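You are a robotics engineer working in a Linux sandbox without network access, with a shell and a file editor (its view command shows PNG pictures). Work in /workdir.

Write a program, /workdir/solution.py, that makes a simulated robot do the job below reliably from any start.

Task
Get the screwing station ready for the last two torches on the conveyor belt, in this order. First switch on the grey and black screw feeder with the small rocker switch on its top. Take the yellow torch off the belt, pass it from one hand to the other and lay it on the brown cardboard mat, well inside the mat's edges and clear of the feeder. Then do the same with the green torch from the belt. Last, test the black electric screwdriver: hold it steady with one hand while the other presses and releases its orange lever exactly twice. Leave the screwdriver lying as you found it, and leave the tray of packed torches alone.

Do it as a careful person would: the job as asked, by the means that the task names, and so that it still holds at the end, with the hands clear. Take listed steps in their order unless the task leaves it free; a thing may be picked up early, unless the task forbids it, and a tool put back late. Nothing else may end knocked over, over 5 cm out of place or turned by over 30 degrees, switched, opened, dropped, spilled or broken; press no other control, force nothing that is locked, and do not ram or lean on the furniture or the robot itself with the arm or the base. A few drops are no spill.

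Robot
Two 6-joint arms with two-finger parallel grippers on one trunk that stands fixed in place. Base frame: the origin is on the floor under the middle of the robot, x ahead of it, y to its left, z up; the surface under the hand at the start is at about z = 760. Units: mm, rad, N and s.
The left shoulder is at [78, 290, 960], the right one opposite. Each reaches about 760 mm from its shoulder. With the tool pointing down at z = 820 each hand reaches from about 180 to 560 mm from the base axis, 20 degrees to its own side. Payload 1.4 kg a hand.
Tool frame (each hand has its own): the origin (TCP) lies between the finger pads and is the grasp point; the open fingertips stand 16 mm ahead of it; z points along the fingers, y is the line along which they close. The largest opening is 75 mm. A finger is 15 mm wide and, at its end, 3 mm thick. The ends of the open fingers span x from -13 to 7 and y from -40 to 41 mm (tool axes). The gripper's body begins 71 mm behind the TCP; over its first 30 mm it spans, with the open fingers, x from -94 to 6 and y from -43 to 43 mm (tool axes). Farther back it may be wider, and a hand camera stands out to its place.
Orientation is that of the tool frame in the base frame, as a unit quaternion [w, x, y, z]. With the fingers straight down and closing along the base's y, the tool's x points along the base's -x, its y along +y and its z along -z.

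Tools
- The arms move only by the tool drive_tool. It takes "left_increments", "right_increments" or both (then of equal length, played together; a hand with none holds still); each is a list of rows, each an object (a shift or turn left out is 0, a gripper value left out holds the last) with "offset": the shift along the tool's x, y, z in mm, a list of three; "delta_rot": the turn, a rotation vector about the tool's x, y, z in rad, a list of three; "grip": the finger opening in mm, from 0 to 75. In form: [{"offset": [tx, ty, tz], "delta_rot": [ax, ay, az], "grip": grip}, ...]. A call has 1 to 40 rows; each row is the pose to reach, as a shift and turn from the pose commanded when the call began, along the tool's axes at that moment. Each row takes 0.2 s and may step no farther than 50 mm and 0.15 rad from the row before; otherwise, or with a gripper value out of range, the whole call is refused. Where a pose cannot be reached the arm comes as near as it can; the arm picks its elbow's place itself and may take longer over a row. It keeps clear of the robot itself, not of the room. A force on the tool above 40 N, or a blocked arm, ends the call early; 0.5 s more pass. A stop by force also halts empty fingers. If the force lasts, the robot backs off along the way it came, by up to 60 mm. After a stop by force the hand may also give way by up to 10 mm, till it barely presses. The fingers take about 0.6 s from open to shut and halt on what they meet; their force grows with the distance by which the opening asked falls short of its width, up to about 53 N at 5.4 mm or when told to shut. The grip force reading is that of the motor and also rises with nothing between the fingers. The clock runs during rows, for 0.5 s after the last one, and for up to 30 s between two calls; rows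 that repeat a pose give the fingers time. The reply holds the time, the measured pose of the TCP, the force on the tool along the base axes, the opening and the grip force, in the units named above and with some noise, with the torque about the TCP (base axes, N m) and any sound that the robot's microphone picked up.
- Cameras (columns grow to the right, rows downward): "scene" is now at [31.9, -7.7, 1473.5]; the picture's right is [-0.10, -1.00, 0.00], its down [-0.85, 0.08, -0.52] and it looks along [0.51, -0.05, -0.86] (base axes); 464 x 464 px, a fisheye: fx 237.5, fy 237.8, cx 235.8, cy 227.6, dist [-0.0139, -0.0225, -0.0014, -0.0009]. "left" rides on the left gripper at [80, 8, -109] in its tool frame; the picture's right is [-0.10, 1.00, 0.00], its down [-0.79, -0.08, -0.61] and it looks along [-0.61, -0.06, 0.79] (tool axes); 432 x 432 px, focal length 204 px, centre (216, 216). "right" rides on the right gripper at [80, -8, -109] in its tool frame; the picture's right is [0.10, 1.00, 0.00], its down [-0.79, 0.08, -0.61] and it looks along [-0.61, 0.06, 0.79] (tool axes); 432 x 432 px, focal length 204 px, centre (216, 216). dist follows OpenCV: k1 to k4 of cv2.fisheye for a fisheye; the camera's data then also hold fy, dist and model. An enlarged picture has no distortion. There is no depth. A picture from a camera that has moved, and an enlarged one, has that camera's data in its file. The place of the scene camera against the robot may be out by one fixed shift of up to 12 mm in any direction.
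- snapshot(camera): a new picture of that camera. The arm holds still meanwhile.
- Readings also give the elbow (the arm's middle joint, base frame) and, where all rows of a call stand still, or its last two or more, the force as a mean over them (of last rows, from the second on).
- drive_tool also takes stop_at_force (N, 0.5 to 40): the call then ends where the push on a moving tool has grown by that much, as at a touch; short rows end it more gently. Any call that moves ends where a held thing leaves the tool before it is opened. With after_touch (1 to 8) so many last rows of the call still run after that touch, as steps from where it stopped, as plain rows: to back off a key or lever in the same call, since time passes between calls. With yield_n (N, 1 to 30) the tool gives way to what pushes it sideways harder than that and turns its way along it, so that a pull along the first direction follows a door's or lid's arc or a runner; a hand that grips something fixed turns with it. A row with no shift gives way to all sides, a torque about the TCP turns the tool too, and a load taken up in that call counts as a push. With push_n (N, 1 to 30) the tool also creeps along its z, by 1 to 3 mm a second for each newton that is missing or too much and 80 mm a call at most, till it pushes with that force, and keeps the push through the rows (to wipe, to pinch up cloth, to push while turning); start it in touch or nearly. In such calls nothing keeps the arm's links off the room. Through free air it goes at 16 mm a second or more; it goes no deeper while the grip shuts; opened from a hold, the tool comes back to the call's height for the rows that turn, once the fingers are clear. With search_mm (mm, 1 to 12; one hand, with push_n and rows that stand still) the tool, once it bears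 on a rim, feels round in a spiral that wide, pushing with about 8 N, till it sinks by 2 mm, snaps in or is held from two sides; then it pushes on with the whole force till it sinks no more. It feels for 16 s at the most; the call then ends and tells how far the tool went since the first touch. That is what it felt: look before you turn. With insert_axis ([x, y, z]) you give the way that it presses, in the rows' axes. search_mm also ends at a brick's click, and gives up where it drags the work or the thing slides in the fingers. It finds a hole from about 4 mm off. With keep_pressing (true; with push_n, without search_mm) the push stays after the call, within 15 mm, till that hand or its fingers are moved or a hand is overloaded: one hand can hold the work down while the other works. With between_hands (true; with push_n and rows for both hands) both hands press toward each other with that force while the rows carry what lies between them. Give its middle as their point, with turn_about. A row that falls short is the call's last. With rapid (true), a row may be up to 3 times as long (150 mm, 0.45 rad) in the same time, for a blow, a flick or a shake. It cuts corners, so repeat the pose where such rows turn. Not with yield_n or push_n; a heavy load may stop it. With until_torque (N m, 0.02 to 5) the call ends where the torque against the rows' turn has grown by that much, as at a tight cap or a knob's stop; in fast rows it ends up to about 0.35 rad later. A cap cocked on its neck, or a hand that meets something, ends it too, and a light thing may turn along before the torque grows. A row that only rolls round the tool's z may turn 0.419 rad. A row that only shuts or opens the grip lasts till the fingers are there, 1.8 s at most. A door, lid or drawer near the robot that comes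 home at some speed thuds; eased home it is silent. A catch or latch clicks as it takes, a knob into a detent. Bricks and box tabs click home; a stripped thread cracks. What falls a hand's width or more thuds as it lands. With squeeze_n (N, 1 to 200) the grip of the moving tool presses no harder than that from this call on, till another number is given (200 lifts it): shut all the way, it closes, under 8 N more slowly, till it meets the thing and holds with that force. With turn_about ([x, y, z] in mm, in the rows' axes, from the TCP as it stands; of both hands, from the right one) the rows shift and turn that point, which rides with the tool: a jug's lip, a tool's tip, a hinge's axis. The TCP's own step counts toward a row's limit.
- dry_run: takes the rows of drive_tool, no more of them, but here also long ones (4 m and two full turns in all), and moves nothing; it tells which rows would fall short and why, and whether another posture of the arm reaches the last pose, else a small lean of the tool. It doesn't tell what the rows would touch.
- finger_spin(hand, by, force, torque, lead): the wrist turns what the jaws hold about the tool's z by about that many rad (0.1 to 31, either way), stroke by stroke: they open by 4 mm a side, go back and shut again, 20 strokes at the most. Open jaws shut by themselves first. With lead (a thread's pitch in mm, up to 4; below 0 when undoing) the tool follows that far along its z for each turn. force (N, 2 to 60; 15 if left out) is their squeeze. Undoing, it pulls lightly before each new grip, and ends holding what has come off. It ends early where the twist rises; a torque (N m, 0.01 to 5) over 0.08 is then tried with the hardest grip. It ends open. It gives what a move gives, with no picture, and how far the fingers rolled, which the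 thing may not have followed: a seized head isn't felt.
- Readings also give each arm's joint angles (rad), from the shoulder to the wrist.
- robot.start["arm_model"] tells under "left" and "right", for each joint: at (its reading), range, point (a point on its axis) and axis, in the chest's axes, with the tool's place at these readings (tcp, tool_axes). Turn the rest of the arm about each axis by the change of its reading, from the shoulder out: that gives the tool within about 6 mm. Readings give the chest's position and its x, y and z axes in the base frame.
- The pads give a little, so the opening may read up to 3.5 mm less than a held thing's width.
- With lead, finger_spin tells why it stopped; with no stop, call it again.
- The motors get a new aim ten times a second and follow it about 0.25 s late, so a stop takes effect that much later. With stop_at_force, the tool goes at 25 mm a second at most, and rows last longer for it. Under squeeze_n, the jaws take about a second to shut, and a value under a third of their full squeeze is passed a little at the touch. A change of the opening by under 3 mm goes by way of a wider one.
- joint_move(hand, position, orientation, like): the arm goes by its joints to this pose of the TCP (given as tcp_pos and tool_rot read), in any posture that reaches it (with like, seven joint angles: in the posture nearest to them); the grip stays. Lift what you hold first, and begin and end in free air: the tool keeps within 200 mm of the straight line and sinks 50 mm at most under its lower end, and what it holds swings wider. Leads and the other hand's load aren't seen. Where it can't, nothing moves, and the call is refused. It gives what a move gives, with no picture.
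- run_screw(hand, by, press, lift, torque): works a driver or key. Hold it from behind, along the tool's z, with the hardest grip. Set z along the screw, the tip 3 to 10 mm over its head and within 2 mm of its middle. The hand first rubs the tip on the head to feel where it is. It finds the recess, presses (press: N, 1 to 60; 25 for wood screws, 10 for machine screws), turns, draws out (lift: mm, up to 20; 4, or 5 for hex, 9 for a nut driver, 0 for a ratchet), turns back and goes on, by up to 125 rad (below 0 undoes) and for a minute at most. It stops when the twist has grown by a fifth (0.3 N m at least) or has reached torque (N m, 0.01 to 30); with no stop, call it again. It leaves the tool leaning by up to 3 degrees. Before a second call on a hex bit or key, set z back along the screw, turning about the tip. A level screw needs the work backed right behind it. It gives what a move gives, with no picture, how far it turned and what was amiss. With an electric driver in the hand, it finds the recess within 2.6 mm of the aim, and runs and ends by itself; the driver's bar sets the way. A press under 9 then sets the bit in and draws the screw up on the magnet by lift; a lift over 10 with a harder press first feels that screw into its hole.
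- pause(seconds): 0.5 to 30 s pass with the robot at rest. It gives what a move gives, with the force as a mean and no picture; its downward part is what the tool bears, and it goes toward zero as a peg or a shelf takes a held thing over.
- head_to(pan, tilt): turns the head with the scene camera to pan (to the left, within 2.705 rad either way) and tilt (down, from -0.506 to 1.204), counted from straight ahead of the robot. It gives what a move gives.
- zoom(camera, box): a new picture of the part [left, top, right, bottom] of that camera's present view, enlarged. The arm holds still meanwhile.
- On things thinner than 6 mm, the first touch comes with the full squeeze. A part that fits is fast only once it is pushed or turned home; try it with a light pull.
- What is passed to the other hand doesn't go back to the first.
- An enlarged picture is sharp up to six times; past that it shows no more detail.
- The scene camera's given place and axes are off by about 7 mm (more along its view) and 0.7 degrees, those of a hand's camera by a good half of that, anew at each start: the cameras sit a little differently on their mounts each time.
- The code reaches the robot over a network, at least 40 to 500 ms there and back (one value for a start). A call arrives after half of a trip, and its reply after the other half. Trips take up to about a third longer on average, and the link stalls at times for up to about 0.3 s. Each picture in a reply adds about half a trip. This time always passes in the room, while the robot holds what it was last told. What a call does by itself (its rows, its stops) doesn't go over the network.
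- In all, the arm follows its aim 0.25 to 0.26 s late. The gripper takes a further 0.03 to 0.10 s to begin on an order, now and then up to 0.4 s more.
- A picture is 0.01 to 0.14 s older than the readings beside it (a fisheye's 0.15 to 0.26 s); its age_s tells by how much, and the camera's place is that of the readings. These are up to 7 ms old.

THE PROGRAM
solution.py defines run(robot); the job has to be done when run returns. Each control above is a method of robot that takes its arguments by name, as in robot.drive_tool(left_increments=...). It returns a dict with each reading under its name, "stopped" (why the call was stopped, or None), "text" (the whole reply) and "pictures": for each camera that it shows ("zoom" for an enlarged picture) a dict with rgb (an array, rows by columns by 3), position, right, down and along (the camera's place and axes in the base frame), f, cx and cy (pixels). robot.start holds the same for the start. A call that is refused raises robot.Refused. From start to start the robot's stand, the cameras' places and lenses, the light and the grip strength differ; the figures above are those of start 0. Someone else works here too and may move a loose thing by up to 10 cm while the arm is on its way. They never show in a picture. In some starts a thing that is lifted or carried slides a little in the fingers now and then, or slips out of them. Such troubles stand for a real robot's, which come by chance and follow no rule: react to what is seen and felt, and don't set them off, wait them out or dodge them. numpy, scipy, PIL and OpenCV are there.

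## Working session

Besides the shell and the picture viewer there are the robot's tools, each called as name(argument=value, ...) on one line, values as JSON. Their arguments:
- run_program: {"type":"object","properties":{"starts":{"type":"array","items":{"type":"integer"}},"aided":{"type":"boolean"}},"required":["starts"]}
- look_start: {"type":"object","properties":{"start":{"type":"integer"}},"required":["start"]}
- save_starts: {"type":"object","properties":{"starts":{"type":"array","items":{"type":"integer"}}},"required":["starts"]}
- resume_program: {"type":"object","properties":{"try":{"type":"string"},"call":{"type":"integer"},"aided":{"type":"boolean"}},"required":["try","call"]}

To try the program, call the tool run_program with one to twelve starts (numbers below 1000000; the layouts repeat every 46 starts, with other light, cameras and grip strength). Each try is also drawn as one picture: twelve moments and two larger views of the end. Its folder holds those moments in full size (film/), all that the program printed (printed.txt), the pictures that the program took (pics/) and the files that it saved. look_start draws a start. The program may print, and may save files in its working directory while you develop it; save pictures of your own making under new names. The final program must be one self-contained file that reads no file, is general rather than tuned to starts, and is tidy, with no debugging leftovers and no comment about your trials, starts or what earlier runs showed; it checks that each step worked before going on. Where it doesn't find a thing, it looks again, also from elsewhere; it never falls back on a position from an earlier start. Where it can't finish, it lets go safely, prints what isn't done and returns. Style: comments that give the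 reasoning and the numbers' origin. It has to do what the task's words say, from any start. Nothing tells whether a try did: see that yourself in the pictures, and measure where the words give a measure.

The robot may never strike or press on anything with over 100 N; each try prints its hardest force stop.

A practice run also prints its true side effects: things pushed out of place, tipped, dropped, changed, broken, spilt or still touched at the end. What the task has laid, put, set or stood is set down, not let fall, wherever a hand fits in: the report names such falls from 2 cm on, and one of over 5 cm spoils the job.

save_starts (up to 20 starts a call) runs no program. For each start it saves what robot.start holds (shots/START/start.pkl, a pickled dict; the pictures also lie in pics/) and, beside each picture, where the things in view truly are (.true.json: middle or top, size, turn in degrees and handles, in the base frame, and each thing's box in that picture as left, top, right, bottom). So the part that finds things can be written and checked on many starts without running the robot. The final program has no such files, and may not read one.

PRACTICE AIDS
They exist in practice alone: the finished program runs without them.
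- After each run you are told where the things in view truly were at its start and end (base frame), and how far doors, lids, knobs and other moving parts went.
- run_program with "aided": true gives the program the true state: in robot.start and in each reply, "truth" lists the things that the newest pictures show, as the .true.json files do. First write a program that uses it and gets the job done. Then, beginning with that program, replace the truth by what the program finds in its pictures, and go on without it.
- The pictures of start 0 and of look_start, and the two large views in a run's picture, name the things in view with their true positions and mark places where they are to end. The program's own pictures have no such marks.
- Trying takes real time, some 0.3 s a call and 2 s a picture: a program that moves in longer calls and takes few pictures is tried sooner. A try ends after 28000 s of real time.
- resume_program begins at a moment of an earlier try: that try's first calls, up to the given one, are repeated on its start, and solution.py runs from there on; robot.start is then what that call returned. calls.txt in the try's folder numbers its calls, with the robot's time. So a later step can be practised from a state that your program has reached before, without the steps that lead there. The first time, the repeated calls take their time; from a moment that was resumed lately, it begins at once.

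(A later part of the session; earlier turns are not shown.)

View /workdir/runs/022_start3/film.png

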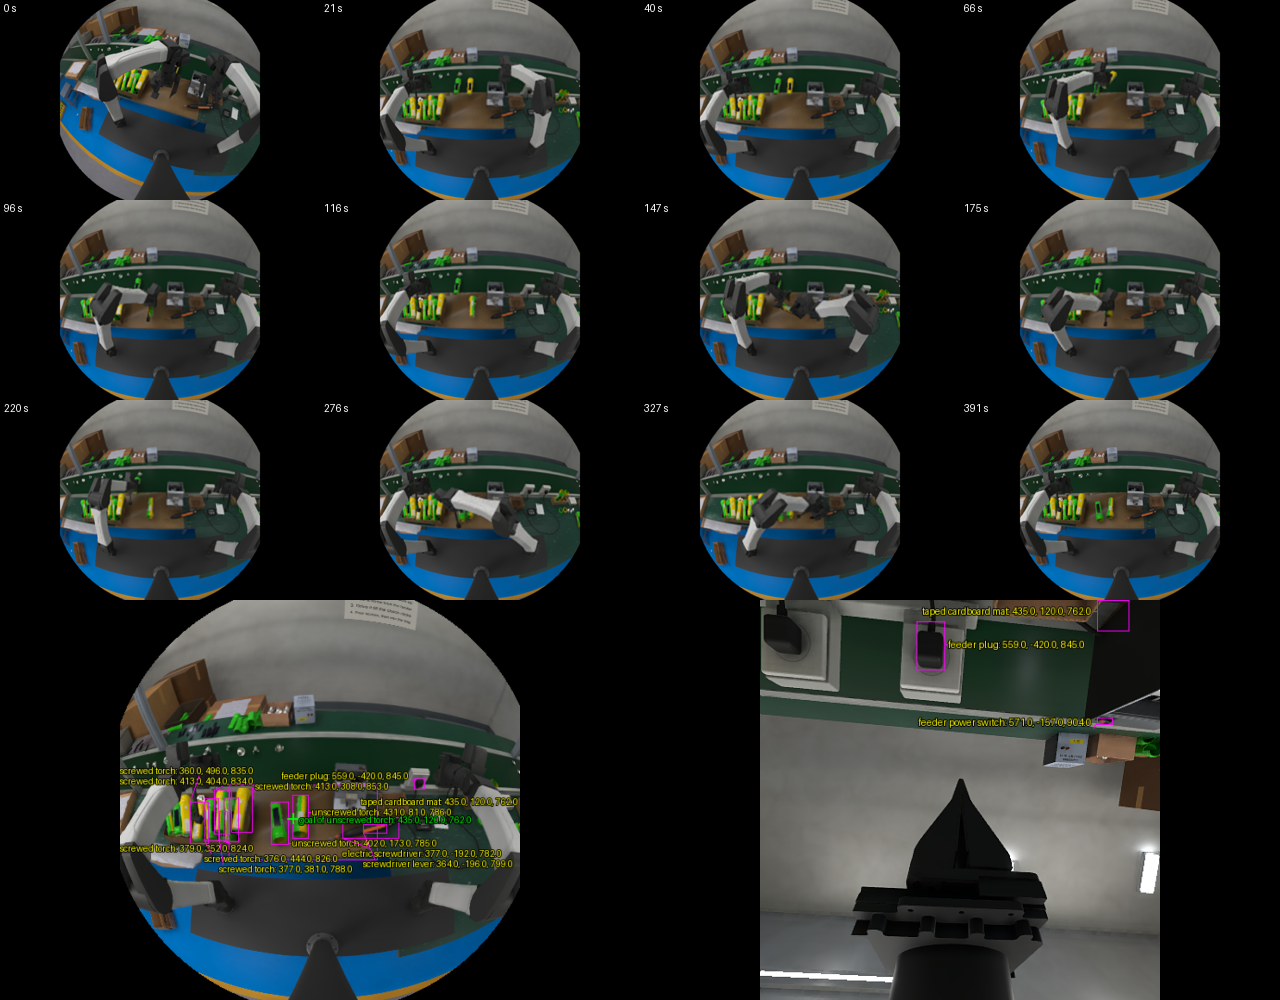

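```bash
cd /workdir && cat dev/mk.sh && wc -l src/*.py && cat src/p0_doc.py src/p1_geom.py src/p2_pic.py
```

```text
#!/bin/sh
cd /workdir; if [ "$1" = final ]; then cat src/p*.py > solution.py; else cat src/p*.py dev/rec.py $2 > solution.py; fi; python3 -m py_compile solution.py && wc -l solution.py; rm -rf __pycache__
    8 src/p0_doc.py
  141 src/p1_geom.py
  200 src/p2_pic.py
  239 src/p3_things.py
  243 src/p4_arms.py
  490 src/p5_job.py
 1321 total
"""Get the screwing station ready: feeder on, two torches passed and laid, screwdriver tested.

The scene camera finds things to about 2 cm, anew before every step, since they may be
moved. Each hand then closes in by its own camera, fitting the thing's outline, so that
only the place of the thing against the fingers counts and the arm's errors drop out.
A step that goes wrong raises Trouble; the hands then let go safely and it is tried again.
"""

import contextlib
import itertools

import cv2
import numpy as np
from scipy import ndimage
from scipy.optimize import differential_evolution
from scipy.spatial.distance import cdist
from scipy.spatial.transform import Rotation

BENCH_Z = 760.0  # given with the task; belt and mat lie within 2 mm of it


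class Trouble(Exception):
    """A step did not work; the caller lets go, looks again and may repeat it."""


def best_of(options, least):
    """Of pairs of score and choice the best choice; None if no score reaches least."""
    score, choice = max(options, key=lambda option: option[0], default=(least, None))
    return choice if score >= least else None


# ------------------------------------------------------------------ geometry
# A pose is a 4 x 4 matrix. Lengths are in mm, angles in degrees.

def unit(v):
    return np.asarray(v, float) / np.linalg.norm(v, axis=-1, keepdims=True)


def shift(x=0.0, y=0.0, z=0.0):
    pose = np.eye(4)
    pose[:3, 3] = x, y, z
    return pose


def twist(offset, rotation):
    pose = shift(*offset)
    pose[:3, :3] = cv2.Rodrigues(np.asarray(rotation, float))[0]
    return pose


def turn(axis, degrees):
    return twist((0, 0, 0), np.eye(3)["xyz".index(axis)] * np.radians(degrees))


def tilted(pitch):
    """The tool with its fingers down, then swung forward (to +x) by pitch."""
    return turn("y", 180 - pitch)


def rotvec(pose):
    return Rotation.from_matrix(pose[:3, :3]).as_rotvec()


def inv(pose):
    return np.linalg.inv(pose)


def apply(pose, points):
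    return np.asarray(points, float) @ pose[:3, :3].T + pose[:3, 3]


def heading(v):
    return np.degrees(np.arctan2(v[1], v[0]))


def level(pose):
    """The same place and heading, with z straight up."""
    return shift(*pose[:3, 3]) @ turn("z", heading(pose[:3, 0]))


def roll_to_top(pose):
    """The turn about a pose's x that makes its z point most nearly up."""
    return heading((pose[2, 2], -pose[2, 1]))


def gap(a, b):
    """Distance and angle between two poses."""
    step = inv(a) @ b
    return np.linalg.norm(step[:3, 3]), np.degrees(np.linalg.norm(rotvec(step)))


def path_through(poses, mm, degrees):
    """Steps of at most mm and degrees from the first pose through the others."""
    path = []
    for a, b in zip(poses, poses[1:]):
        step = inv(a) @ b
        count = max(1, int(np.ceil(np.max(np.divide(gap(a, b), (mm, degrees))))))
        rotation = rotvec(step)
        path += [a @ twist(step[:3, 3] * t, rotation * t) for t in np.arange(1, count + 1) / count]
    return path


def section(x, half_width, half_height, corner):
    """Points round a cross-section at x: a rectangle with rounded corners."""
    angles = (np.arange(32) + 0.5) * np.pi / 16
    ring = np.c_[np.cos(angles), np.sin(angles)]
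    flats = np.sign(ring) * (half_width - corner, half_height - corner)
    return np.c_[np.full(32, x), flats + corner * ring]


def lathe(*profile):
    """Points of a round part along x, from pairs of x and radius."""
    return np.vstack([section(x, r, r, r) for x, r in profile])


def lattice(*axes):
    return np.array(list(itertools.product(*axes)), float)


class Box:
    """A block that spans xs and ys about a pose and rises top mm over the bench."""

    def __init__(self, pose, xs, ys, top):
        self.inverse = inv(shift(z=-pose[2, 3]) @ level(pose))
        self.low, self.high = np.transpose([xs, ys, (0, BENCH_Z + top)])

    @classmethod
    def around(cls, points, top):
        middle, sides, angle = cv2.minAreaRect(points.astype(np.float32))
        return cls(shift(*middle) @ turn("z", angle), *np.outer(sides, (-0.5, 0.5)), top)

    def distance(self, points):
        p = apply(self.inverse, points)
        return np.linalg.norm(p - np.clip(p, self.low, self.high), axis=-1)

    def margin(self, points):
        """How far points lie inside the block's edges, seen from above."""
        p = apply(self.inverse, points)
        return np.minimum(p - self.low, self.high - p)[..., :2].min(-1)


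def clearance(balls, boxes, others=None):
    """The least distance from spheres (x, y, z, radius) to boxes and to other spheres."""
    distances = [np.full(len(balls), np.inf)] + [box.distance(balls[:, :3]) for box in boxes]
    if others is not None:
        distances.append(np.min(cdist(balls[:, :3], others[:, :3]) - others[:, 3], axis=1))
    return np.min(np.min(distances, axis=0) - balls[:, 3])


# ------------------------------------------------------------------ pictures

def plastic(rgb):
    """High on both torch colours, which lack blue; the ratio keeps it high in shade."""
    g, b = rgb[..., 1], rgb[..., 2]
    return 0.3 * (g - b) + 130 * np.clip((g - b) / (g + 10), 0.3, 1)


def redness(rgb):
    """Over 80 on the lever and on the rocker's mark, under 45 on the mat."""
    return rgb[..., 0] - rgb[..., 1]


def colours(rgb):
    """Masks by colour. They rest on ratios, which hold under any brightness.

    Red over green is about 0.3 on green, 1.15 on yellow, 1.45 on cardboard and over 2
    on orange and red; of these two only orange has clearly more green than blue.
    """
    r, g, b = np.moveaxis(rgb, -1, 0)
    vivid = (g - b > 45) & (g - b > 0.55 * g)
    warm = (r - g > 50) & (r > 1.75 * g)
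    return {"green": vivid & (r < 0.75 * g),
            "yellow": vivid & (r >= 0.75 * g) & (r < 1.4 * g),
            "orange": warm & (g - b >= 0.15 * (r - g)),
            "red": (r - g > 25) & (r > 1.35 * g) & (g - b < 0.15 * (r - g)),
            "brown": ~warm & ~vivid & (r > 1.12 * g) & (r > 1.3 * b) & (r > 30),
            "dull": ~vivid & ~warm}


def exposure(rgb, usual):
    """A wide picture's brightness against the usual; a fisheye's black corners don't count."""
    return rgb[cv2.blur(rgb, (3, 3)).max(2) > 3].mean() / usual


def colour_cast(rgb):
    """The gain and tint that the scene camera gives to greys, of which the wall has most."""
    gain = exposure(rgb, 77)
    pixels = cv2.blur(rgb, (5, 5)).reshape(-1, 3) / gain
    pixels = pixels[(pixels.min(1) > 40) & (pixels.max(1) < 240)]
    tints, cast = pixels / pixels.mean(1, keepdims=True), np.ones(3)
    for tolerance in (0.35, 0.18, 0.1):
        cast = np.median(tints[np.ptp(tints / cast, axis=1) < tolerance], axis=0)
    return gain * cast


def patches(mask, least):
    """The mask of each connected patch of at least so many cells, largest first."""
    labels, _ = ndimage.label(mask)
    sizes = np.bincount(labels.ravel())
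    return [labels == i for i in np.argsort(-sizes) if i and sizes[i] >= least]


class Picture:
    """A picture with its camera, whose stated place is put right by correction."""

    def __init__(self, data, correction=(0, 0, 0), cast=1):
        self.rgb = cv2.GaussianBlur((data["rgb"] / cast).astype(np.float32), (0, 0), 0.7)
        self.size = np.array(self.rgb.shape[1::-1])
        self.eye = np.add(data["position"], correction)
        self.pose = shift(*self.eye)
        self.pose[:3, :3] = np.transpose([data["right"], data["down"], data["along"]])
        self.f = data["f"]
        self.centre = np.array([data["cx"], data["cy"]]) - 0.5  # as array indices
        self.dist = data.get("dist")
        self.hand, self.fingers = None, []  # of a hand's camera: the tool, its fingers' outlines

    def depth(self, points):
        return np.maximum((points - self.eye) @ self.pose[:3, 2], 5)

    def project(self, points):
        p = apply(inv(self.pose), points)
        if self.dist is None:
            return self.centre + self.f * p[..., :2] / np.maximum(p[..., 2:], 5)
        r = np.linalg.norm(p[..., :2], axis=-1, keepdims=True) + 1e-9
        angle = np.arctan2(r, p[..., 2:])
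        angle *= np.polyval([*self.dist[::-1], 1], angle ** 2)
        return self.centre + self.f * angle * p[..., :2] / r

    def rays(self, pixels):
        """Rays through pixels of a picture without distortion."""
        return (pixels - self.centre) / self.f @ self.pose[:3, :2].T + self.pose[:3, 2]

    def colour_at(self, points):
        """The colours seen at an array (rows by columns) of points; black out of view."""
        return cv2.remap(self.rgb, self.project(points).astype(np.float32), None, cv2.INTER_LINEAR)

    def shows(self, points):
        """Which points are in view; the fingers hide only what lies beyond their near face."""
        pixels = self.project(points)
        shown = np.all((pixels >= 2) & (pixels < self.size - 3), axis=-1)
        for finger in self.fingers:
            shown &= ~finger.covers(pixels, 3) | (apply(inv(self.hand), points)[:, 0] > 6)
        return shown

    def box_round(self, points, margin):
        """A square to enlarge, margin mm wider than the points; at most six times."""
        pixels = self.project(points)
        half = np.ptp(pixels, axis=0).max() / 2 + margin * self.f / self.depth(points).mean()
        half = int(np.clip(half, self.size[0] / 12, self.size[0] / 2))
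        middle = np.clip((pixels.min(0) + pixels.max(0)) / 2, half, self.size - half).astype(int)
        return [*(middle - half).tolist(), *(middle + half).tolist()]


class Hull:
    """The outline of a convex part in a picture."""

    def __init__(self, pic, pose, points):
        pixels = pic.project(apply(pose, points))
        order = cv2.convexHull(pixels.astype(np.float32), returnPoints=False).ravel()
        self.points, self.pixels = points[order], pixels[order]
        self.depths = pic.depth(apply(pose, self.points))
        sides = np.roll(self.pixels, -1, 0) - self.pixels
        self.lengths = np.linalg.norm(sides, axis=1) + 1e-9
        self.normals = sides[:, ::-1] * (1, -1) / self.lengths[:, None]

    def covers(self, pixels, margin):
        return (pixels @ self.normals.T - np.sum(self.pixels * self.normals, 1)).max(1) < margin

    def edge(self, count):
        """Points of the part evenly spread over its outline, and the outward normals."""
        ends = np.cumsum(self.lengths)
        along = (np.arange(count) + 0.5) / count * ends[-1]
        i = np.searchsorted(ends, along)
        j = (i + 1) % len(ends)
        t = 1 - (ends[i] - along) / self.lengths[i]
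        t = t * self.depths[i] / (t * self.depths[i] + (1 - t) * self.depths[j])  # perspective
        return self.points[i] + t[:, None] * (self.points[j] - self.points[i]), self.normals[i]


def sample(field, pixels):
    return ndimage.map_coordinates(field, [pixels[..., 1], pixels[..., 0]], order=1, mode="nearest")


def find_edges(field, pixels, normals, span):
    """How far along each normal the field falls most steeply, and how steeply."""
    steps = np.arange(-span - 2, span + 2.1, 0.5)
    profile = sample(field, pixels[:, None] + steps[:, None] * normals[:, None])
    fall, steps = profile[:, :-4] - profile[:, 4:], steps[2:-2]
    best = 1 + np.argmax((fall * np.exp(-0.5 * (steps / span) ** 2))[:, 1:-1], axis=1)
    before, peak, after = (fall[np.arange(len(best)), best + k] for k in (-1, 0, 1))
    fine = 0.25 * (after - before) / np.maximum(2 * peak - before - after, 1e-3)
    return steps[best] + np.clip(fine, -0.5, 0.5), peak


def align(pic, thing, guess, reach, tip):
    """Lay a thing's model roughly on its colour, within reach mm and tip degrees of pitch."""
    options = []
    scale = pic.f / np.maximum(pic.depth(apply(guess, thing.EXTENT)), 40).mean()
    field = cv2.GaussianBlur(thing.field(pic.rgb), (0, 0), 1.2 * scale)
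    for pitch in tip * np.array([0, -0.5, 0.5, -1, 1]):
        pose = guess @ turn("y", pitch)
        points, normals = thing.outline(pic, pose)
        points = apply(pose, points)
        scales = pic.f / np.maximum(pic.depth(points), 40)[:, None]  # pixels to the mm
        across = np.linalg.svd([points.mean(0) - pic.eye])[2][1:]
        shifts = lattice(*[np.arange(-reach, reach + 1, max(1.5, reach / 28))] * 2) @ across
        pixels = pic.project(points + shifts[:, None])
        inside, outside = (sample(field, pixels + mm * scales * normals) for mm in (-2, 2))
        contrast = np.mean(inside - outside, 1)
        options.append((contrast.max(), shift(*shifts[contrast.argmax()]) @ pose))
    return best_of(options, -np.inf)


def fit(pic, thing, guess, spread, reach=0):
    """Move a thing's model until its outline lies on the edges of its colour.

    spread tells how far the guess may be off (mm along and degrees about the thing's
    axes); it settles what the picture leaves open. With reach, a coarse search comes
    first. Gives the pose and the share of the outline that was found there.
    """
    field = thing.field(pic.rgb)
    pose = align(pic, thing, guess, reach, 1.5 * spread[4]) if reach else guess
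    stiffness = 1 / np.r_[spread[:3], np.radians(spread[3:])] ** 2
    grain = max(0.7, thing.GRAIN * pic.f / pic.depth(pose[:3, 3]))  # pixels
    for span in grain * np.array([14, 11, 8, 8, 5, 5, 4]):
        points, normals = thing.outline(pic, pose)
        shown = pic.shows(apply(pose, points))
        if shown.sum() < 20:
            return pose, 0.0
        points, normals = points[shown], normals[shown]
        pixels = pic.project(apply(pose, points))
        offsets, falls = find_edges(field, pixels, normals, span)
        edges = pixels + offsets[:, None] * normals
        trust = np.clip(falls / 10 - 0.5, 0, 1)  # noise alone falls by less than 5
        nudges = [twist(d[:3], d[3:]) for d in 1e-3 * np.eye(6)]
        for _ in range(4):
            miss, *others = (np.sum((edges - pic.project(apply(pose @ n, points))) * normals, 1)
                             for n in [np.eye(4), *nudges])
            slopes = (miss - np.array(others)) / 1e-3
            # Stray edges fade out. Neighbours share their errors, so all count as 30.
            weights = trust / (1 + (miss / (0.3 * span)) ** 2) ** 2 * 30 / len(miss) / grain ** 2
            back = inv(pose) @ guess
            step = np.linalg.solve(
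                (slopes * weights) @ slopes.T + np.diag(stiffness),
                slopes @ (weights * miss) + stiffness * np.r_[back[:3, 3], rotvec(back)])
            pose = pose @ twist(step[:3], step[3:])
    return pose, np.mean((np.abs(miss) < 2.5 * grain) & (trust > 0.3))
```

```bash
cd /workdir && cat src/p3_things.py
```

```text
# ------------------------------------------------------------------ things
# Their shapes and sizes are measured from enlarged pictures of them. Where they lie is
# never assumed: pose is where the scene camera last saw them.

class Thing:
    """What fit and the hands need to know of a thing."""

    EXTENT = None  # points that a picture of it should take in
    GRAIN = None  # how exact its model is, mm
    SWAY = (5, 5, 5)  # how far its angles may be off at a hand's first look
    pose = None

    def looks_right(self, pic, pose):
        return True


class Torch(Thing):
    """Axes: origin in the middle, x towards the head, z out of the side that is uppermost.

    The model has its solar panel on top; roll turns it to the side that it lies on. The
    half with the panel has the colour that names the torch, the rest has the other.
    """

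    BODY = np.vstack([section(-84, 18, 14.3, 7.6), section(-80.5, 19.8, 16, 9.5),
                      section(32, 20.4, 18, 11)])
    HEAD = lathe((30, 19), (40, 23.3), (50, 26.4), (60, 27.5), (76, 27.5), (84, 26))
    PANEL = lattice((-58.5, 30.3), (-12, 12), (17.4,))
    LYING = shift(z=BENCH_Z + 23) @ turn("y", -3)  # the thick head raises its end
    EXTENT, GRAIN = np.vstack([BODY, HEAD]), 0.55
    field = staticmethod(plastic)

    def __init__(self, colour, roll=0):
        self.name = colour + " torch"
        self.colour = colour
        self.underside = "green" if colour == "yellow" else "yellow"
        self.roll = turn("x", roll)
        self.pose = None
        self.first_place = None  # where it lay on the belt
        self.taker = None  # the arm that it has been passed to
        self.set_down = False  # whether it last left a hand by being set down

    def outline(self, pic, pose):
        """Points of the model on its edges, and the picture directions out of the plastic."""
        pose = pose @ self.roll
        body, head, panel = (Hull(pic, pose, part) for part in (self.BODY, self.HEAD, self.PANEL))
        edges = []
        for part, other in ((body, head), (head, body)):
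            points, normals = part.edge(70)
            x, y, z = points.T
            plug, lamps = (x < -60) & (abs(y) < 12) & (z < 0), (abs(x - 12) < 24) & (abs(z) < 12)
            keep = ~(plug | lamps | other.covers(pic.project(apply(pose, points)), 1))
            edges.append((points[keep], normals[keep]))
        eye = apply(inv(pose), pic.eye)
        if eye[2] - 18 > 0.15 * np.linalg.norm(eye):  # the panel is not seen edge on
            points, normals = panel.edge(60)
            keep = (eye[0] < 60) | ~head.covers(pic.project(apply(pose, points)), 2)
            edges.append((points[keep], -normals[keep]))
        points, normals = (np.vstack(column) for column in zip(*edges))
        return apply(self.roll, points), normals

    def likeness(self, pic, pose):
        """The share of spots facing the camera that have the colour they should have."""
        pose = pose @ self.roll
        angles = np.radians([-160, -130, -90, -50, -20, 20, 50, 90, 130, 160])
        spots = [((x, 27 * y, 27 * z), (0, y, z)) for x in (56, 74)
                 for y, z in zip(np.cos(angles), np.sin(angles))]
        spots += [((x, 17 * y, 14 * z), unit((0, y, z)))
                  for x, y, z in lattice((-66, -45, -25), (-1, 1), (-1, 1))]
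        names = [self.colour if point[2] > 0 else self.underside for point, _ in spots]
        spots += [((x, 0, 18 * z), (0, 0, z)) for z, x in lattice((1, -1), (-18, -12, -6, 0))]
        names += ["dull"] * 4 + [self.underside] * 4  # the panel is black, or white with glare
        points, normals = (np.array(column, float) for column in zip(*spots))
        facing = np.sum(unit(apply(inv(pose), pic.eye) - points) * normals, 1) > 0.3
        points = apply(pose, points)
        seen = colours(pic.colour_at(points[None])[0])
        right = np.array([seen[name][i] for i, name in enumerate(names)])
        facing &= pic.shows(points)
        return (right[facing].sum() + 1) / (facing.sum() + 1)

    def looks_right(self, pic, pose):
        end_on = abs(unit(apply(inv(pose), pic.eye))[0]) > 0.9  # no spots to judge by
        return end_on or self.likeness(pic, pose) > 0.6

    @staticmethod
    def balls(pose):
        return np.array([(*apply(pose, (x, 0, 0)), 28 if x > 40 else 22) for x in range(-64, 65, 25)])

    def boxes(self):
        return [Box(self.pose, (-84, 35), (-21, 21), 44), Box(self.pose, (35, 84), (-28, 28), 56)]


class Feeder(Thing):
    """Axes: origin on the rocker's red mark, x to the back, y along the rocker to its pivot."""

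    name = "feeder's switch"
    MARK = lattice((-2.58, 2.58), (-3.83, 3.83), (-0.5, 0))
    MARK_Z = BENCH_Z + 148
    EXTENT, GRAIN, SWAY = MARK, 0.12, (24, 3, 3)
    field = staticmethod(redness)

    def outline(self, pic, pose):
        return Hull(pic, pose, self.MARK).edge(60)

    def boxes(self):
        return [Box(self.pose, (-104, 23), (-13, 112), 148),
                Box(self.pose, (-156, -104), (-13, 112), 82),  # the step in front
                Box(self.pose, (-156, -104), (25, 75), 117)]  # the screw guide on it


class Screwdriver(Thing):
    """Axes: origin on its axis under the lever's middle, x to the bit, z through the lever."""

    name = "screwdriver"
    LEVER = np.vstack([lattice((-46,), (-6, 6), (20.5, 23.5)), lattice((46,), (-6, 6), (22.5, 25.5))])
    RING = lathe((136, 5.6), (145, 5.6))
    AXIS_Z = BENCH_Z + 22
    EXTENT, GRAIN = np.vstack([LEVER, RING]), 0.35
    field = staticmethod(redness)

    def outline(self, pic, pose):
        edges = [Hull(pic, pose, self.LEVER).edge(90)]
        if unit(apply(inv(pose), pic.eye) - (140, 0, 0))[0] > -0.8:  # else the body hides the ring
            edges.append(Hull(pic, pose, self.RING).edge(45))
        return [np.vstack(column) for column in zip(*edges)]

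    def boxes(self):
        return [Box(self.pose, (-140, 117), (-22, 22), 46), Box(self.pose, (117, 176), (-6, 6), 28)]


# ------------------------------------------------------------------ the bench from above

CELL = 2  # mm; GRID covers all that the hands can reach
GRID = np.moveaxis(np.mgrid[130:870:CELL, -520:520:CELL], 0, -1).astype(float)


class Overview:
    """Two overlapping pictures of the scene camera, of the bench's left and right half."""

    def __init__(self, left, right):
        self.left, self.right = left, right

    def picture_of(self, pose):
        return self.left if pose[1, 3] > 0 else self.right

    def plan(self, z):
        """The colours over GRID; true to scale for whatever lies at height z."""
        points = np.insert(GRID, 2, z, axis=2)
        return np.where(GRID[..., 1:] > 0, self.left.colour_at(points), self.right.colour_at(points))

    def torch_cells(self, z):
        seen = colours(self.plan(z))
        return ndimage.binary_closing(seen["yellow"] | seen["green"])

    def find_mat(self):
        """The rectangle round the largest brown area, so glare and things on it don't count."""
        brown = ndimage.binary_opening(colours(self.plan(BENCH_Z))["brown"], iterations=2)
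        found = patches(brown, (200 / CELL) ** 2)
        return Box.around(GRID[found[0]], 2) if found else None

    def find_tray(self):
        """The largest heap of torches; it is 135 mm high and overhangs its tray."""
        heap = ndimage.binary_fill_holes(self.torch_cells(BENCH_Z + 95))
        found = patches(ndimage.binary_closing(heap, iterations=3), (140 / CELL) ** 2)
        return Box.around(GRID[found[0]], 135) if found else None

    def find_feeder(self):
        """A small red mark in the corner of a grey top, whose edges give the heading."""
        rgb = self.plan(Feeder.MARK_Z)
        grey = np.ptp(rgb, axis=2) < 8 + 0.25 * rgb.max(2)
        slopes = sum(k * ndimage.gaussian_filter(rgb.mean(2), 1.5, order)
                     for k, order in ((1, (1, 0)), (1j, (0, 1))))
        options = []
        for cells in patches(colours(rgb)["red"], 4):
            mark = GRID[cells].mean(0)
            near = slopes[grey & (np.linalg.norm(GRID - mark, axis=2) < 120)]
            # In the fourth power, edges at right angles to each other agree.
            edges = np.degrees(np.angle(np.sum(near ** 4 / (abs(near) ** 2 + 1e-6)))) / 4
            for yaw in edges + np.arange(0, 360, 90):
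                x, y = np.moveaxis((GRID - mark) @ turn("z", yaw)[:2, :2], 2, 0)
                top = (x > -100) & (x < 15) & (y > -8) & (y < 108)
                behind = (x > 35) & (x < 60) & (y > -8) & (y < 108)
                share = (grey[top].sum() - 2 * grey[behind].sum()) * CELL ** 2 / (115 * 116)
                options.append((share, shift(*mark, Feeder.MARK_Z) @ turn("z", yaw)))
        return best_of(options, 0.75)

    def find_screwdriver(self):
        """A long orange strip, with a small orange ring in line with it."""
        seen = colours(self.plan(Screwdriver.AXIS_Z))
        rings = [GRID[cells].mean(0) for cells in patches(seen["orange"] | seen["red"], 6)]
        for cells in patches(colours(self.plan(Screwdriver.AXIS_Z + 18))["orange"], 100):
            lever = GRID[cells].mean(0)
            along = np.linalg.svd(GRID[cells] - lever, full_matrices=False)[2][0]
            for ring, way in itertools.product(rings, (along, -along)):
                pose = shift(*lever, Screwdriver.AXIS_Z) @ turn("z", heading(way))
                x, y, _ = apply(inv(pose), (*ring, 0))
                if abs(x - 140) < 20 and abs(y) < 30:  # y tells how far it has rolled
                    pose = pose @ shift(y=y) @ turn("x", np.degrees(np.arcsin(np.clip(y / 22, -1, 1))))
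                    pic = self.picture_of(pose @ shift(45))
                    pose, found = fit(pic, Screwdriver(), pose, (5, 1, 1, 15, 1, 1))
                    if found > 0.7:
                        return pose
        return None

    def find_torches(self, tray):
        """Poses of torch-shaped patches outside the tray, the clearest first."""
        def shape(offsets, yaw, wider):
            x, y = np.moveaxis(offsets @ turn("z", yaw)[:2, :2], 2, 0)
            inside = (abs(x) < 86 + wider) & (abs(y) < np.interp(x, (30, 55), (21, 28)) + wider)
            return inside, inside & ((x > 32) | (abs(y) > 12))  # without panel and plug

        points = np.insert(GRID, 2, BENCH_Z + 30, axis=2)
        sight = self.left.eye - points
        free = tray.distance(points + 65 * sight / sight[..., 2:]) > 4
        cells = (self.torch_cells(BENCH_Z + 30) & free).astype(np.float32)
        offsets = np.moveaxis(np.mgrid[-104:105:CELL, -104:105:CELL], 0, -1)
        yaws, stencils, poses = range(0, 360, 10), [], []
        for yaw in yaws:
            inside, coloured = shape(offsets, yaw, 0)
            rim = shape(offsets, yaw, 10)[0] & ~inside
            stencils.append(coloured / coloured.sum() - 0.5 * rim / rim.sum())
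        while True:
            scores = np.array([cv2.filter2D(cells, -1, stencil, borderType=cv2.BORDER_CONSTANT)
                               for stencil in stencils])
            if scores.max() < 0.42:  # a torch scores about 0.7
                return poses
            which, *cell = np.unravel_index(scores.argmax(), scores.shape)
            place = GRID[tuple(cell)]
            poses.append(shift(*place) @ turn("z", yaws[which]) @ Torch.LYING)
            cells[shape(GRID - place, yaws[which], 3)[0]] = 0

    def match(self, colour, patch, roll):
        """How well a patch shows that torch lying on that side, and the fitted torch."""
        pic, torch = self.picture_of(patch), Torch(colour, roll)
        guesses = [level(patch) @ turn("z", yaw) @ turn("y", -3) for yaw in (0, 180)]
        fits = [fit(pic, torch, guess, (10, 10, 1, 5, 1, 10)) for guess in guesses]
        torch.pose, found = max(fits, key=lambda result: result[1])
        return torch.likeness(pic, torch.pose) if found > 0.5 else 0, torch
```

```bash
cd /workdir && cat src/p4_arms.py
```

```text
# ------------------------------------------------------------------ arms

FINGERTIP = shift(5.5, 0, 15.5)  # the edge of the shut fingers that a tilted hand presses with


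class Arm:
    """One arm: its moves, its camera, its reach and the room that it takes up.

    pose is where the tool is read to be and aim where it has been told to be; the soft
    joints leave up to a centimetre between them. Both include offset, which makes them
    agree with the scene camera, so that all planning can use that camera's positions.
    """

    def __init__(self, robot, name):
        self.robot, self.name = robot, name
        self.side = 1 if name == "left" else -1
        self.offset = np.zeros(3)
        self.read(robot.start)
        self.aim = self.first_pose = self.pose
        self.first_view = Picture(robot.start["pictures"][name])
        self.dimness = min(1, exposure(self.first_view.rgb, 60))
        self.mount = np.zeros(3)  # how far the camera sits from its stated place, tool axes
        self.load = None  # the torch in the fingers
        self.hold = None  # its pose in the tool's frame
        self.clicks = 0  # how many were heard while this arm moved

        model, joints = robot.start["arm_model"][name], [0, 1, 3, 4, 5, 6]  # the third is fixed
        chest = np.array(robot.start["chest position"])
        points, axes = np.array(model["point"])[joints] + chest, np.array(model["axis"])[joints]
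        tool = shift(*(model["tcp"] + chest))
        tool[:3, :3] = np.transpose(model["tool_axes"])
        wrist = points[5] + axes[5] * ((points[4] - points[5]) @ axes[5])
        self.wrist = apply(inv(tool), wrist)
        self.shoulder = np.r_[points[0, :2], points[1, 2]]
        self.links = np.linalg.norm(np.diff([self.shoulder, *points[1:4], wrist], axis=0), axis=1)
        senses = np.sign([axes[0, 2], 1, 1, 1, axes[4] @ np.cross(axes[1], tool[:3, 2]),
                          axes[5] @ tool[:3, 2]])
        travel = (np.transpose(model["range"]) - model["at"])[:, joints]
        self.limits = np.sort(self.posture(tool)[0] + senses * travel, axis=0)

    def posture(self, pose):
        """Joint angles for a pose, the reach left over, and the elbow and forearm's end."""
        offset, upper, lower, last = self.links
        wrist = apply(pose, self.wrist) - self.shoulder - self.offset
        out, up, z = unit(wrist * (1, 1, 0)), np.array([0, 0, 1]), pose[:3, 2]
        side = np.array([-out[1], out[0], 0])
        dip = np.arctan2(-z[2], z @ out)
        x, y = wrist @ out - offset - last * np.cos(dip), wrist[2] + last * np.sin(dip)
        bend = np.arccos(np.clip((x * x + y * y - upper ** 2 - lower ** 2) / (2 * upper * lower), -1, 1))
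        lift = np.arctan2(-y, x) - np.arctan2(lower * np.sin(bend), upper + lower * np.cos(bend))
        angles = [np.arctan2(out[1], out[0]), lift, bend, dip - lift - bend,
                  -np.arcsin(np.clip(z @ side, -1, 1)), np.arctan2(*side @ pose[:3, :2])]
        base = self.shoulder + self.offset + offset * out
        elbow = base + upper * (np.cos(lift) * out - np.sin(lift) * up)
        return np.array(angles), upper + lower - np.hypot(x, y), elbow, base + x * out + y * up

    def slack(self, pose):
        """The reserve in mm at a pose; a degree to a joint's limit counts as 3 mm."""
        angles, spare, _, _ = self.posture(pose)
        return min(spare, 3 * np.degrees(np.min([angles - self.limits[0], self.limits[1] - angles])))

    def balls(self, pose, opening, loaded=True):
        """Spheres (x, y, z, radius) that fill hand and forearm, after the task's figures."""
        finger = np.array([(1, 2, 11, 5), (-2, 3, -4, 8), (-6, 4, -22, 11), (-28, 3, -32, 10),
                           (-8, 9, -50, 14), (-36, 7, -52, 14), (-62, 3, -56, 12)], float)
        finger[:, 1] += opening / 2
        body = [(x, y, -76, 17) for x, y in lattice((-78, -12), (-28, 0, 28))]
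        body += [(-44, 0, -100, 40), (-44, 0, -135, 35), (*self.wrist, 40)]
        camera = [(86, 8 * self.side, -117, 18), (55, 0, -122, 14), (22, 0, -120, 16)]
        balls = np.vstack([finger, finger * (1, -1, 1, 1), body, camera])
        if self.load and loaded:
            balls = np.vstack([balls, Torch.balls(self.hold)])
        forearm = np.linspace(*self.posture(pose)[2:], 6)
        return np.vstack([np.c_[apply(pose, balls[:, :3]), balls[:, 3]], np.c_[forearm, [40] * 6]])

    def read(self, reply):
        w, *xyz = reply[self.name + "_tool_rot"]
        self.pose = shift(*(reply[self.name + "_tcp_pos"] + self.offset))
        self.pose[:3, :3] = Rotation.from_quat([*xyz, w]).as_matrix()
        self.opening = reply[self.name + "_opening"]
        self.force = np.array(reply[self.name + "_wrist_force"])

    def agree(self, seen, known):
        """Renew offset from one thing's pose by this hand and by the scene camera."""
        change = shift(*(known - seen)[:2, 3])
        self.offset = self.offset + change[:3, 3]
        self.pose, self.aim = change @ self.pose, change @ self.aim
        return change @ seen

    def drive(self, path, grip=None, **options):
        """Play a path of up to 40 poses, one to a row."""
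        steps = [inv(self.aim) @ pose for pose in path]
        rows = [{"offset": step[:3, 3].tolist(), "delta_rot": rotvec(step).tolist()} for step in steps]
        if grip is not None:
            rows[0]["grip"] = grip
        reply = self.robot.drive_tool(**{self.name + "_increments": rows}, **options)
        self.read(reply)
        self.clicks += sum(line.count("click") for line in reply["text"].splitlines()
                           if line.startswith("heard"))
        if reply["stopped"] or (len(path) > 1 and "out of reach" in reply["text"]):
            self.aim = min(path_through([self.aim, *path], 4, 1),
                           key=lambda pose: np.dot(gap(pose, self.pose), (1, 3)))
            if gap(self.aim, self.pose)[0] > 20:
                self.aim = self.pose
            raise Trouble(reply["stopped"] or f"the {self.name} hand could not reach")
        self.aim = path[-1]
        if self.load and self.opening < 25:
            raise Trouble(f"the {self.load.name} has slipped out of the {self.name} hand")

    def move(self, *stops, speed=10, grip=None):
        """Go through poses in straight lines, speed mm to a row, and come to rest."""
        path = path_through([self.aim, *stops], speed, 2 + speed / 6) + [stops[-1]]
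        for first in range(0, len(path), 40):
            self.drive(path[first:first + 40], grip if first == 0 else None)

    def settle(self, goal, tolerance):
        """Go to a pose, aiming past it by as much as the joints lag, but never hard."""
        for _ in range(4):
            lag = np.clip((self.aim - self.pose)[:3, 3], -22, 22)
            self.move(shift(*lag) @ goal)
            if gap(self.pose, goal)[0] < tolerance:
                break

    def grip(self, opening, squeeze=200):
        self.drive([self.aim], opening, squeeze_n=squeeze)
        self.drive([self.aim] * 2)

    def look(self, points, margin):
        """An enlarged picture of these points from the hand's camera."""
        as_at_first = self.first_pose @ shift(*-self.mount) @ inv(self.pose)
        box = self.first_view.box_round(apply(as_at_first, points), margin)
        pic = Picture(self.robot.zoom(camera=self.name, box=box)["pictures"]["zoom"],
                      self.offset + self.pose[:3, :3] @ self.mount, self.dimness)
        finger = np.vstack([lattice((-4, 6), (0, 3.4), (16,)), lattice((-94, 6), (0, 22), (-56,))])
        pic.hand = self.pose
        pic.fingers = [Hull(pic, self.pose, (finger + (0, self.opening / 2, 0)) * (1, side, 1))
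                       for side in (-1, 1)]
        return pic

    def calibrate(self):
        """Place the camera by its view of the open fingertips, dark against the room.

        Its stated place is off by several mm, which is more than the rocker is wide.
        """
        tips = lattice((6,), (-39.2, 39.2), (16,))
        pic = self.look(apply(self.pose, tips), 18)
        grey = pic.rgb.mean(2)
        backdrop = np.median(pic.colour_at(apply(self.pose, lattice((0,), range(-20, 21), (16,)))[None]))
        fingers = [cells for cells in patches(grey < 0.6 * backdrop, 2000) if cells[-1].any()]
        if not fingers:
            return False
        rays = pic.rays(np.argwhere(np.any(fingers, 0))[:, ::-1]) @ self.pose[:3, :3]
        rays /= rays[:, 2:]
        eye = apply(inv(self.pose), pic.eye)
        across = []
        for tip in tips:
            near = rays[abs(rays[:, 1] - (tip - eye)[1] / (tip - eye)[2]) < 0.15]
            if len(near) < 500:
                return False
            end = near[:, 0].max()
            ray = unit((end, near[near[:, 0] > end - 0.012, 1].mean(), 1))
            across.append(np.eye(3) - np.outer(ray, ray))
        # The camera is where the two sight lines, drawn back from the tips, come closest.
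        place = np.linalg.solve(sum(across), sum(a @ tip for a, tip in zip(across, tips)))
        if np.linalg.norm(place - eye) > 18 or np.linalg.norm(across[0] @ (place - tips[0])) > 1.2:
            return False
        self.mount = place - eye
        return True

    def see(self, thing, guess, again=True):
        """A thing's pose by the hand's camera.

        Another camera's guess may be 65 mm off. Between two looks of this one the pose
        shifts by 7 mm at most; a wider search could only be led astray by shadows.
        """
        doubt, sway = (14, np.divide(thing.SWAY, 2)) if again else (65, thing.SWAY)
        pic = self.look(apply(guess, thing.EXTENT), doubt + 6)
        pose, found = fit(pic, thing, guess, (*[doubt / 2] * 3, *sway), doubt)
        near = gap(pose, guess)[0] < 1.5 * doubt + 5
        if not (found > 0.55 and near and (again or thing.looks_right(pic, pose))):
            raise Trouble(f"the {thing.name} is not where it was seen")
        return pose

    def close_in(self, thing, seen, stance, heights, tolerance):
        """Go down to stance(seen, height) in stages, looking at the thing after each.

        The hand's true tilt is some degrees off, so only a short last leg comes out right.
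        """
        for height in heights:
            self.settle(stance(seen, height), tolerance + height / 8)
            seen = self.see(thing, seen)
        for _ in range(3):
            if gap(self.pose, stance(seen, heights[-1]))[0] < 2 * tolerance:
                return seen
            self.settle(stance(seen, heights[-1]), tolerance)
            seen = self.see(thing, seen)
        if gap(self.pose, stance(seen, heights[-1]))[0] > 3.5 * tolerance:
            raise Trouble(f"the {self.name} hand does not get to the {thing.name}")
        return seen

    def check_hold(self):
        """See how the torch sits now. The flat fingers only let it slide and pitch."""
        pic = self.look(apply(self.pose @ self.hold, Torch.EXTENT), 25)
        options = []
        for pitch in (0, -10, 10, -22, 22):
            pose, found = fit(pic, self.load, self.pose @ turn("y", pitch) @ self.hold,
                              (8, 1, 5, 2, 6, 1.5))
            options.append((found - abs(pitch) / 200, inv(self.pose) @ pose))
            if found > 0.85:
                break
        self.hold = best_of([*options, (0.6, self.hold)], 0)

    def lower(self):
        """Sink until the load rests: the hand then stops following its aim."""
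        heights = [self.pose[2, 3]]
        self.move(shift(z=-18) @ self.aim, speed=5)
        for count in range(1, 22):
            self.move(shift(z=-4) @ self.aim, speed=2)
            heights.append(self.pose[2, 3])
            under_way = heights[0] - heights[-1] > 15 or count > 6  # not just sticking joints
            if count > 3 and under_way and heights[-4] - heights[-1] < 4:
                return
        raise Trouble("nothing bears the torch")

    def press(self, contact, way, depth):
        """Push along way, at most depth past the pose contact, until it clicks; draw back.

        A step of 2 mm adds 3 N at most. The lever needs 8 N and the screwdriver slides
        at 20 N, so the push is given up in between.
        """
        start, rest, before = self.pose, self.force, self.clicks
        for _ in range(22):
            clicked = self.clicks > before
            aside = (contact - self.pose)[:3, 3]
            aside -= way * (aside @ way)
            self.move(shift(*(2 * way + np.clip(0.7 * aside, -1.5, 1.5))) @ self.aim, speed=1.5)
            too_far = (rest - self.force) @ way > 16 or (self.pose - contact)[:3, 3] @ way > depth
            if clicked or too_far:  # the one step past the click makes sure of it
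                break
        self.settle(shift(*-6 * way) @ start, 4)
        return self.clicks > before
```

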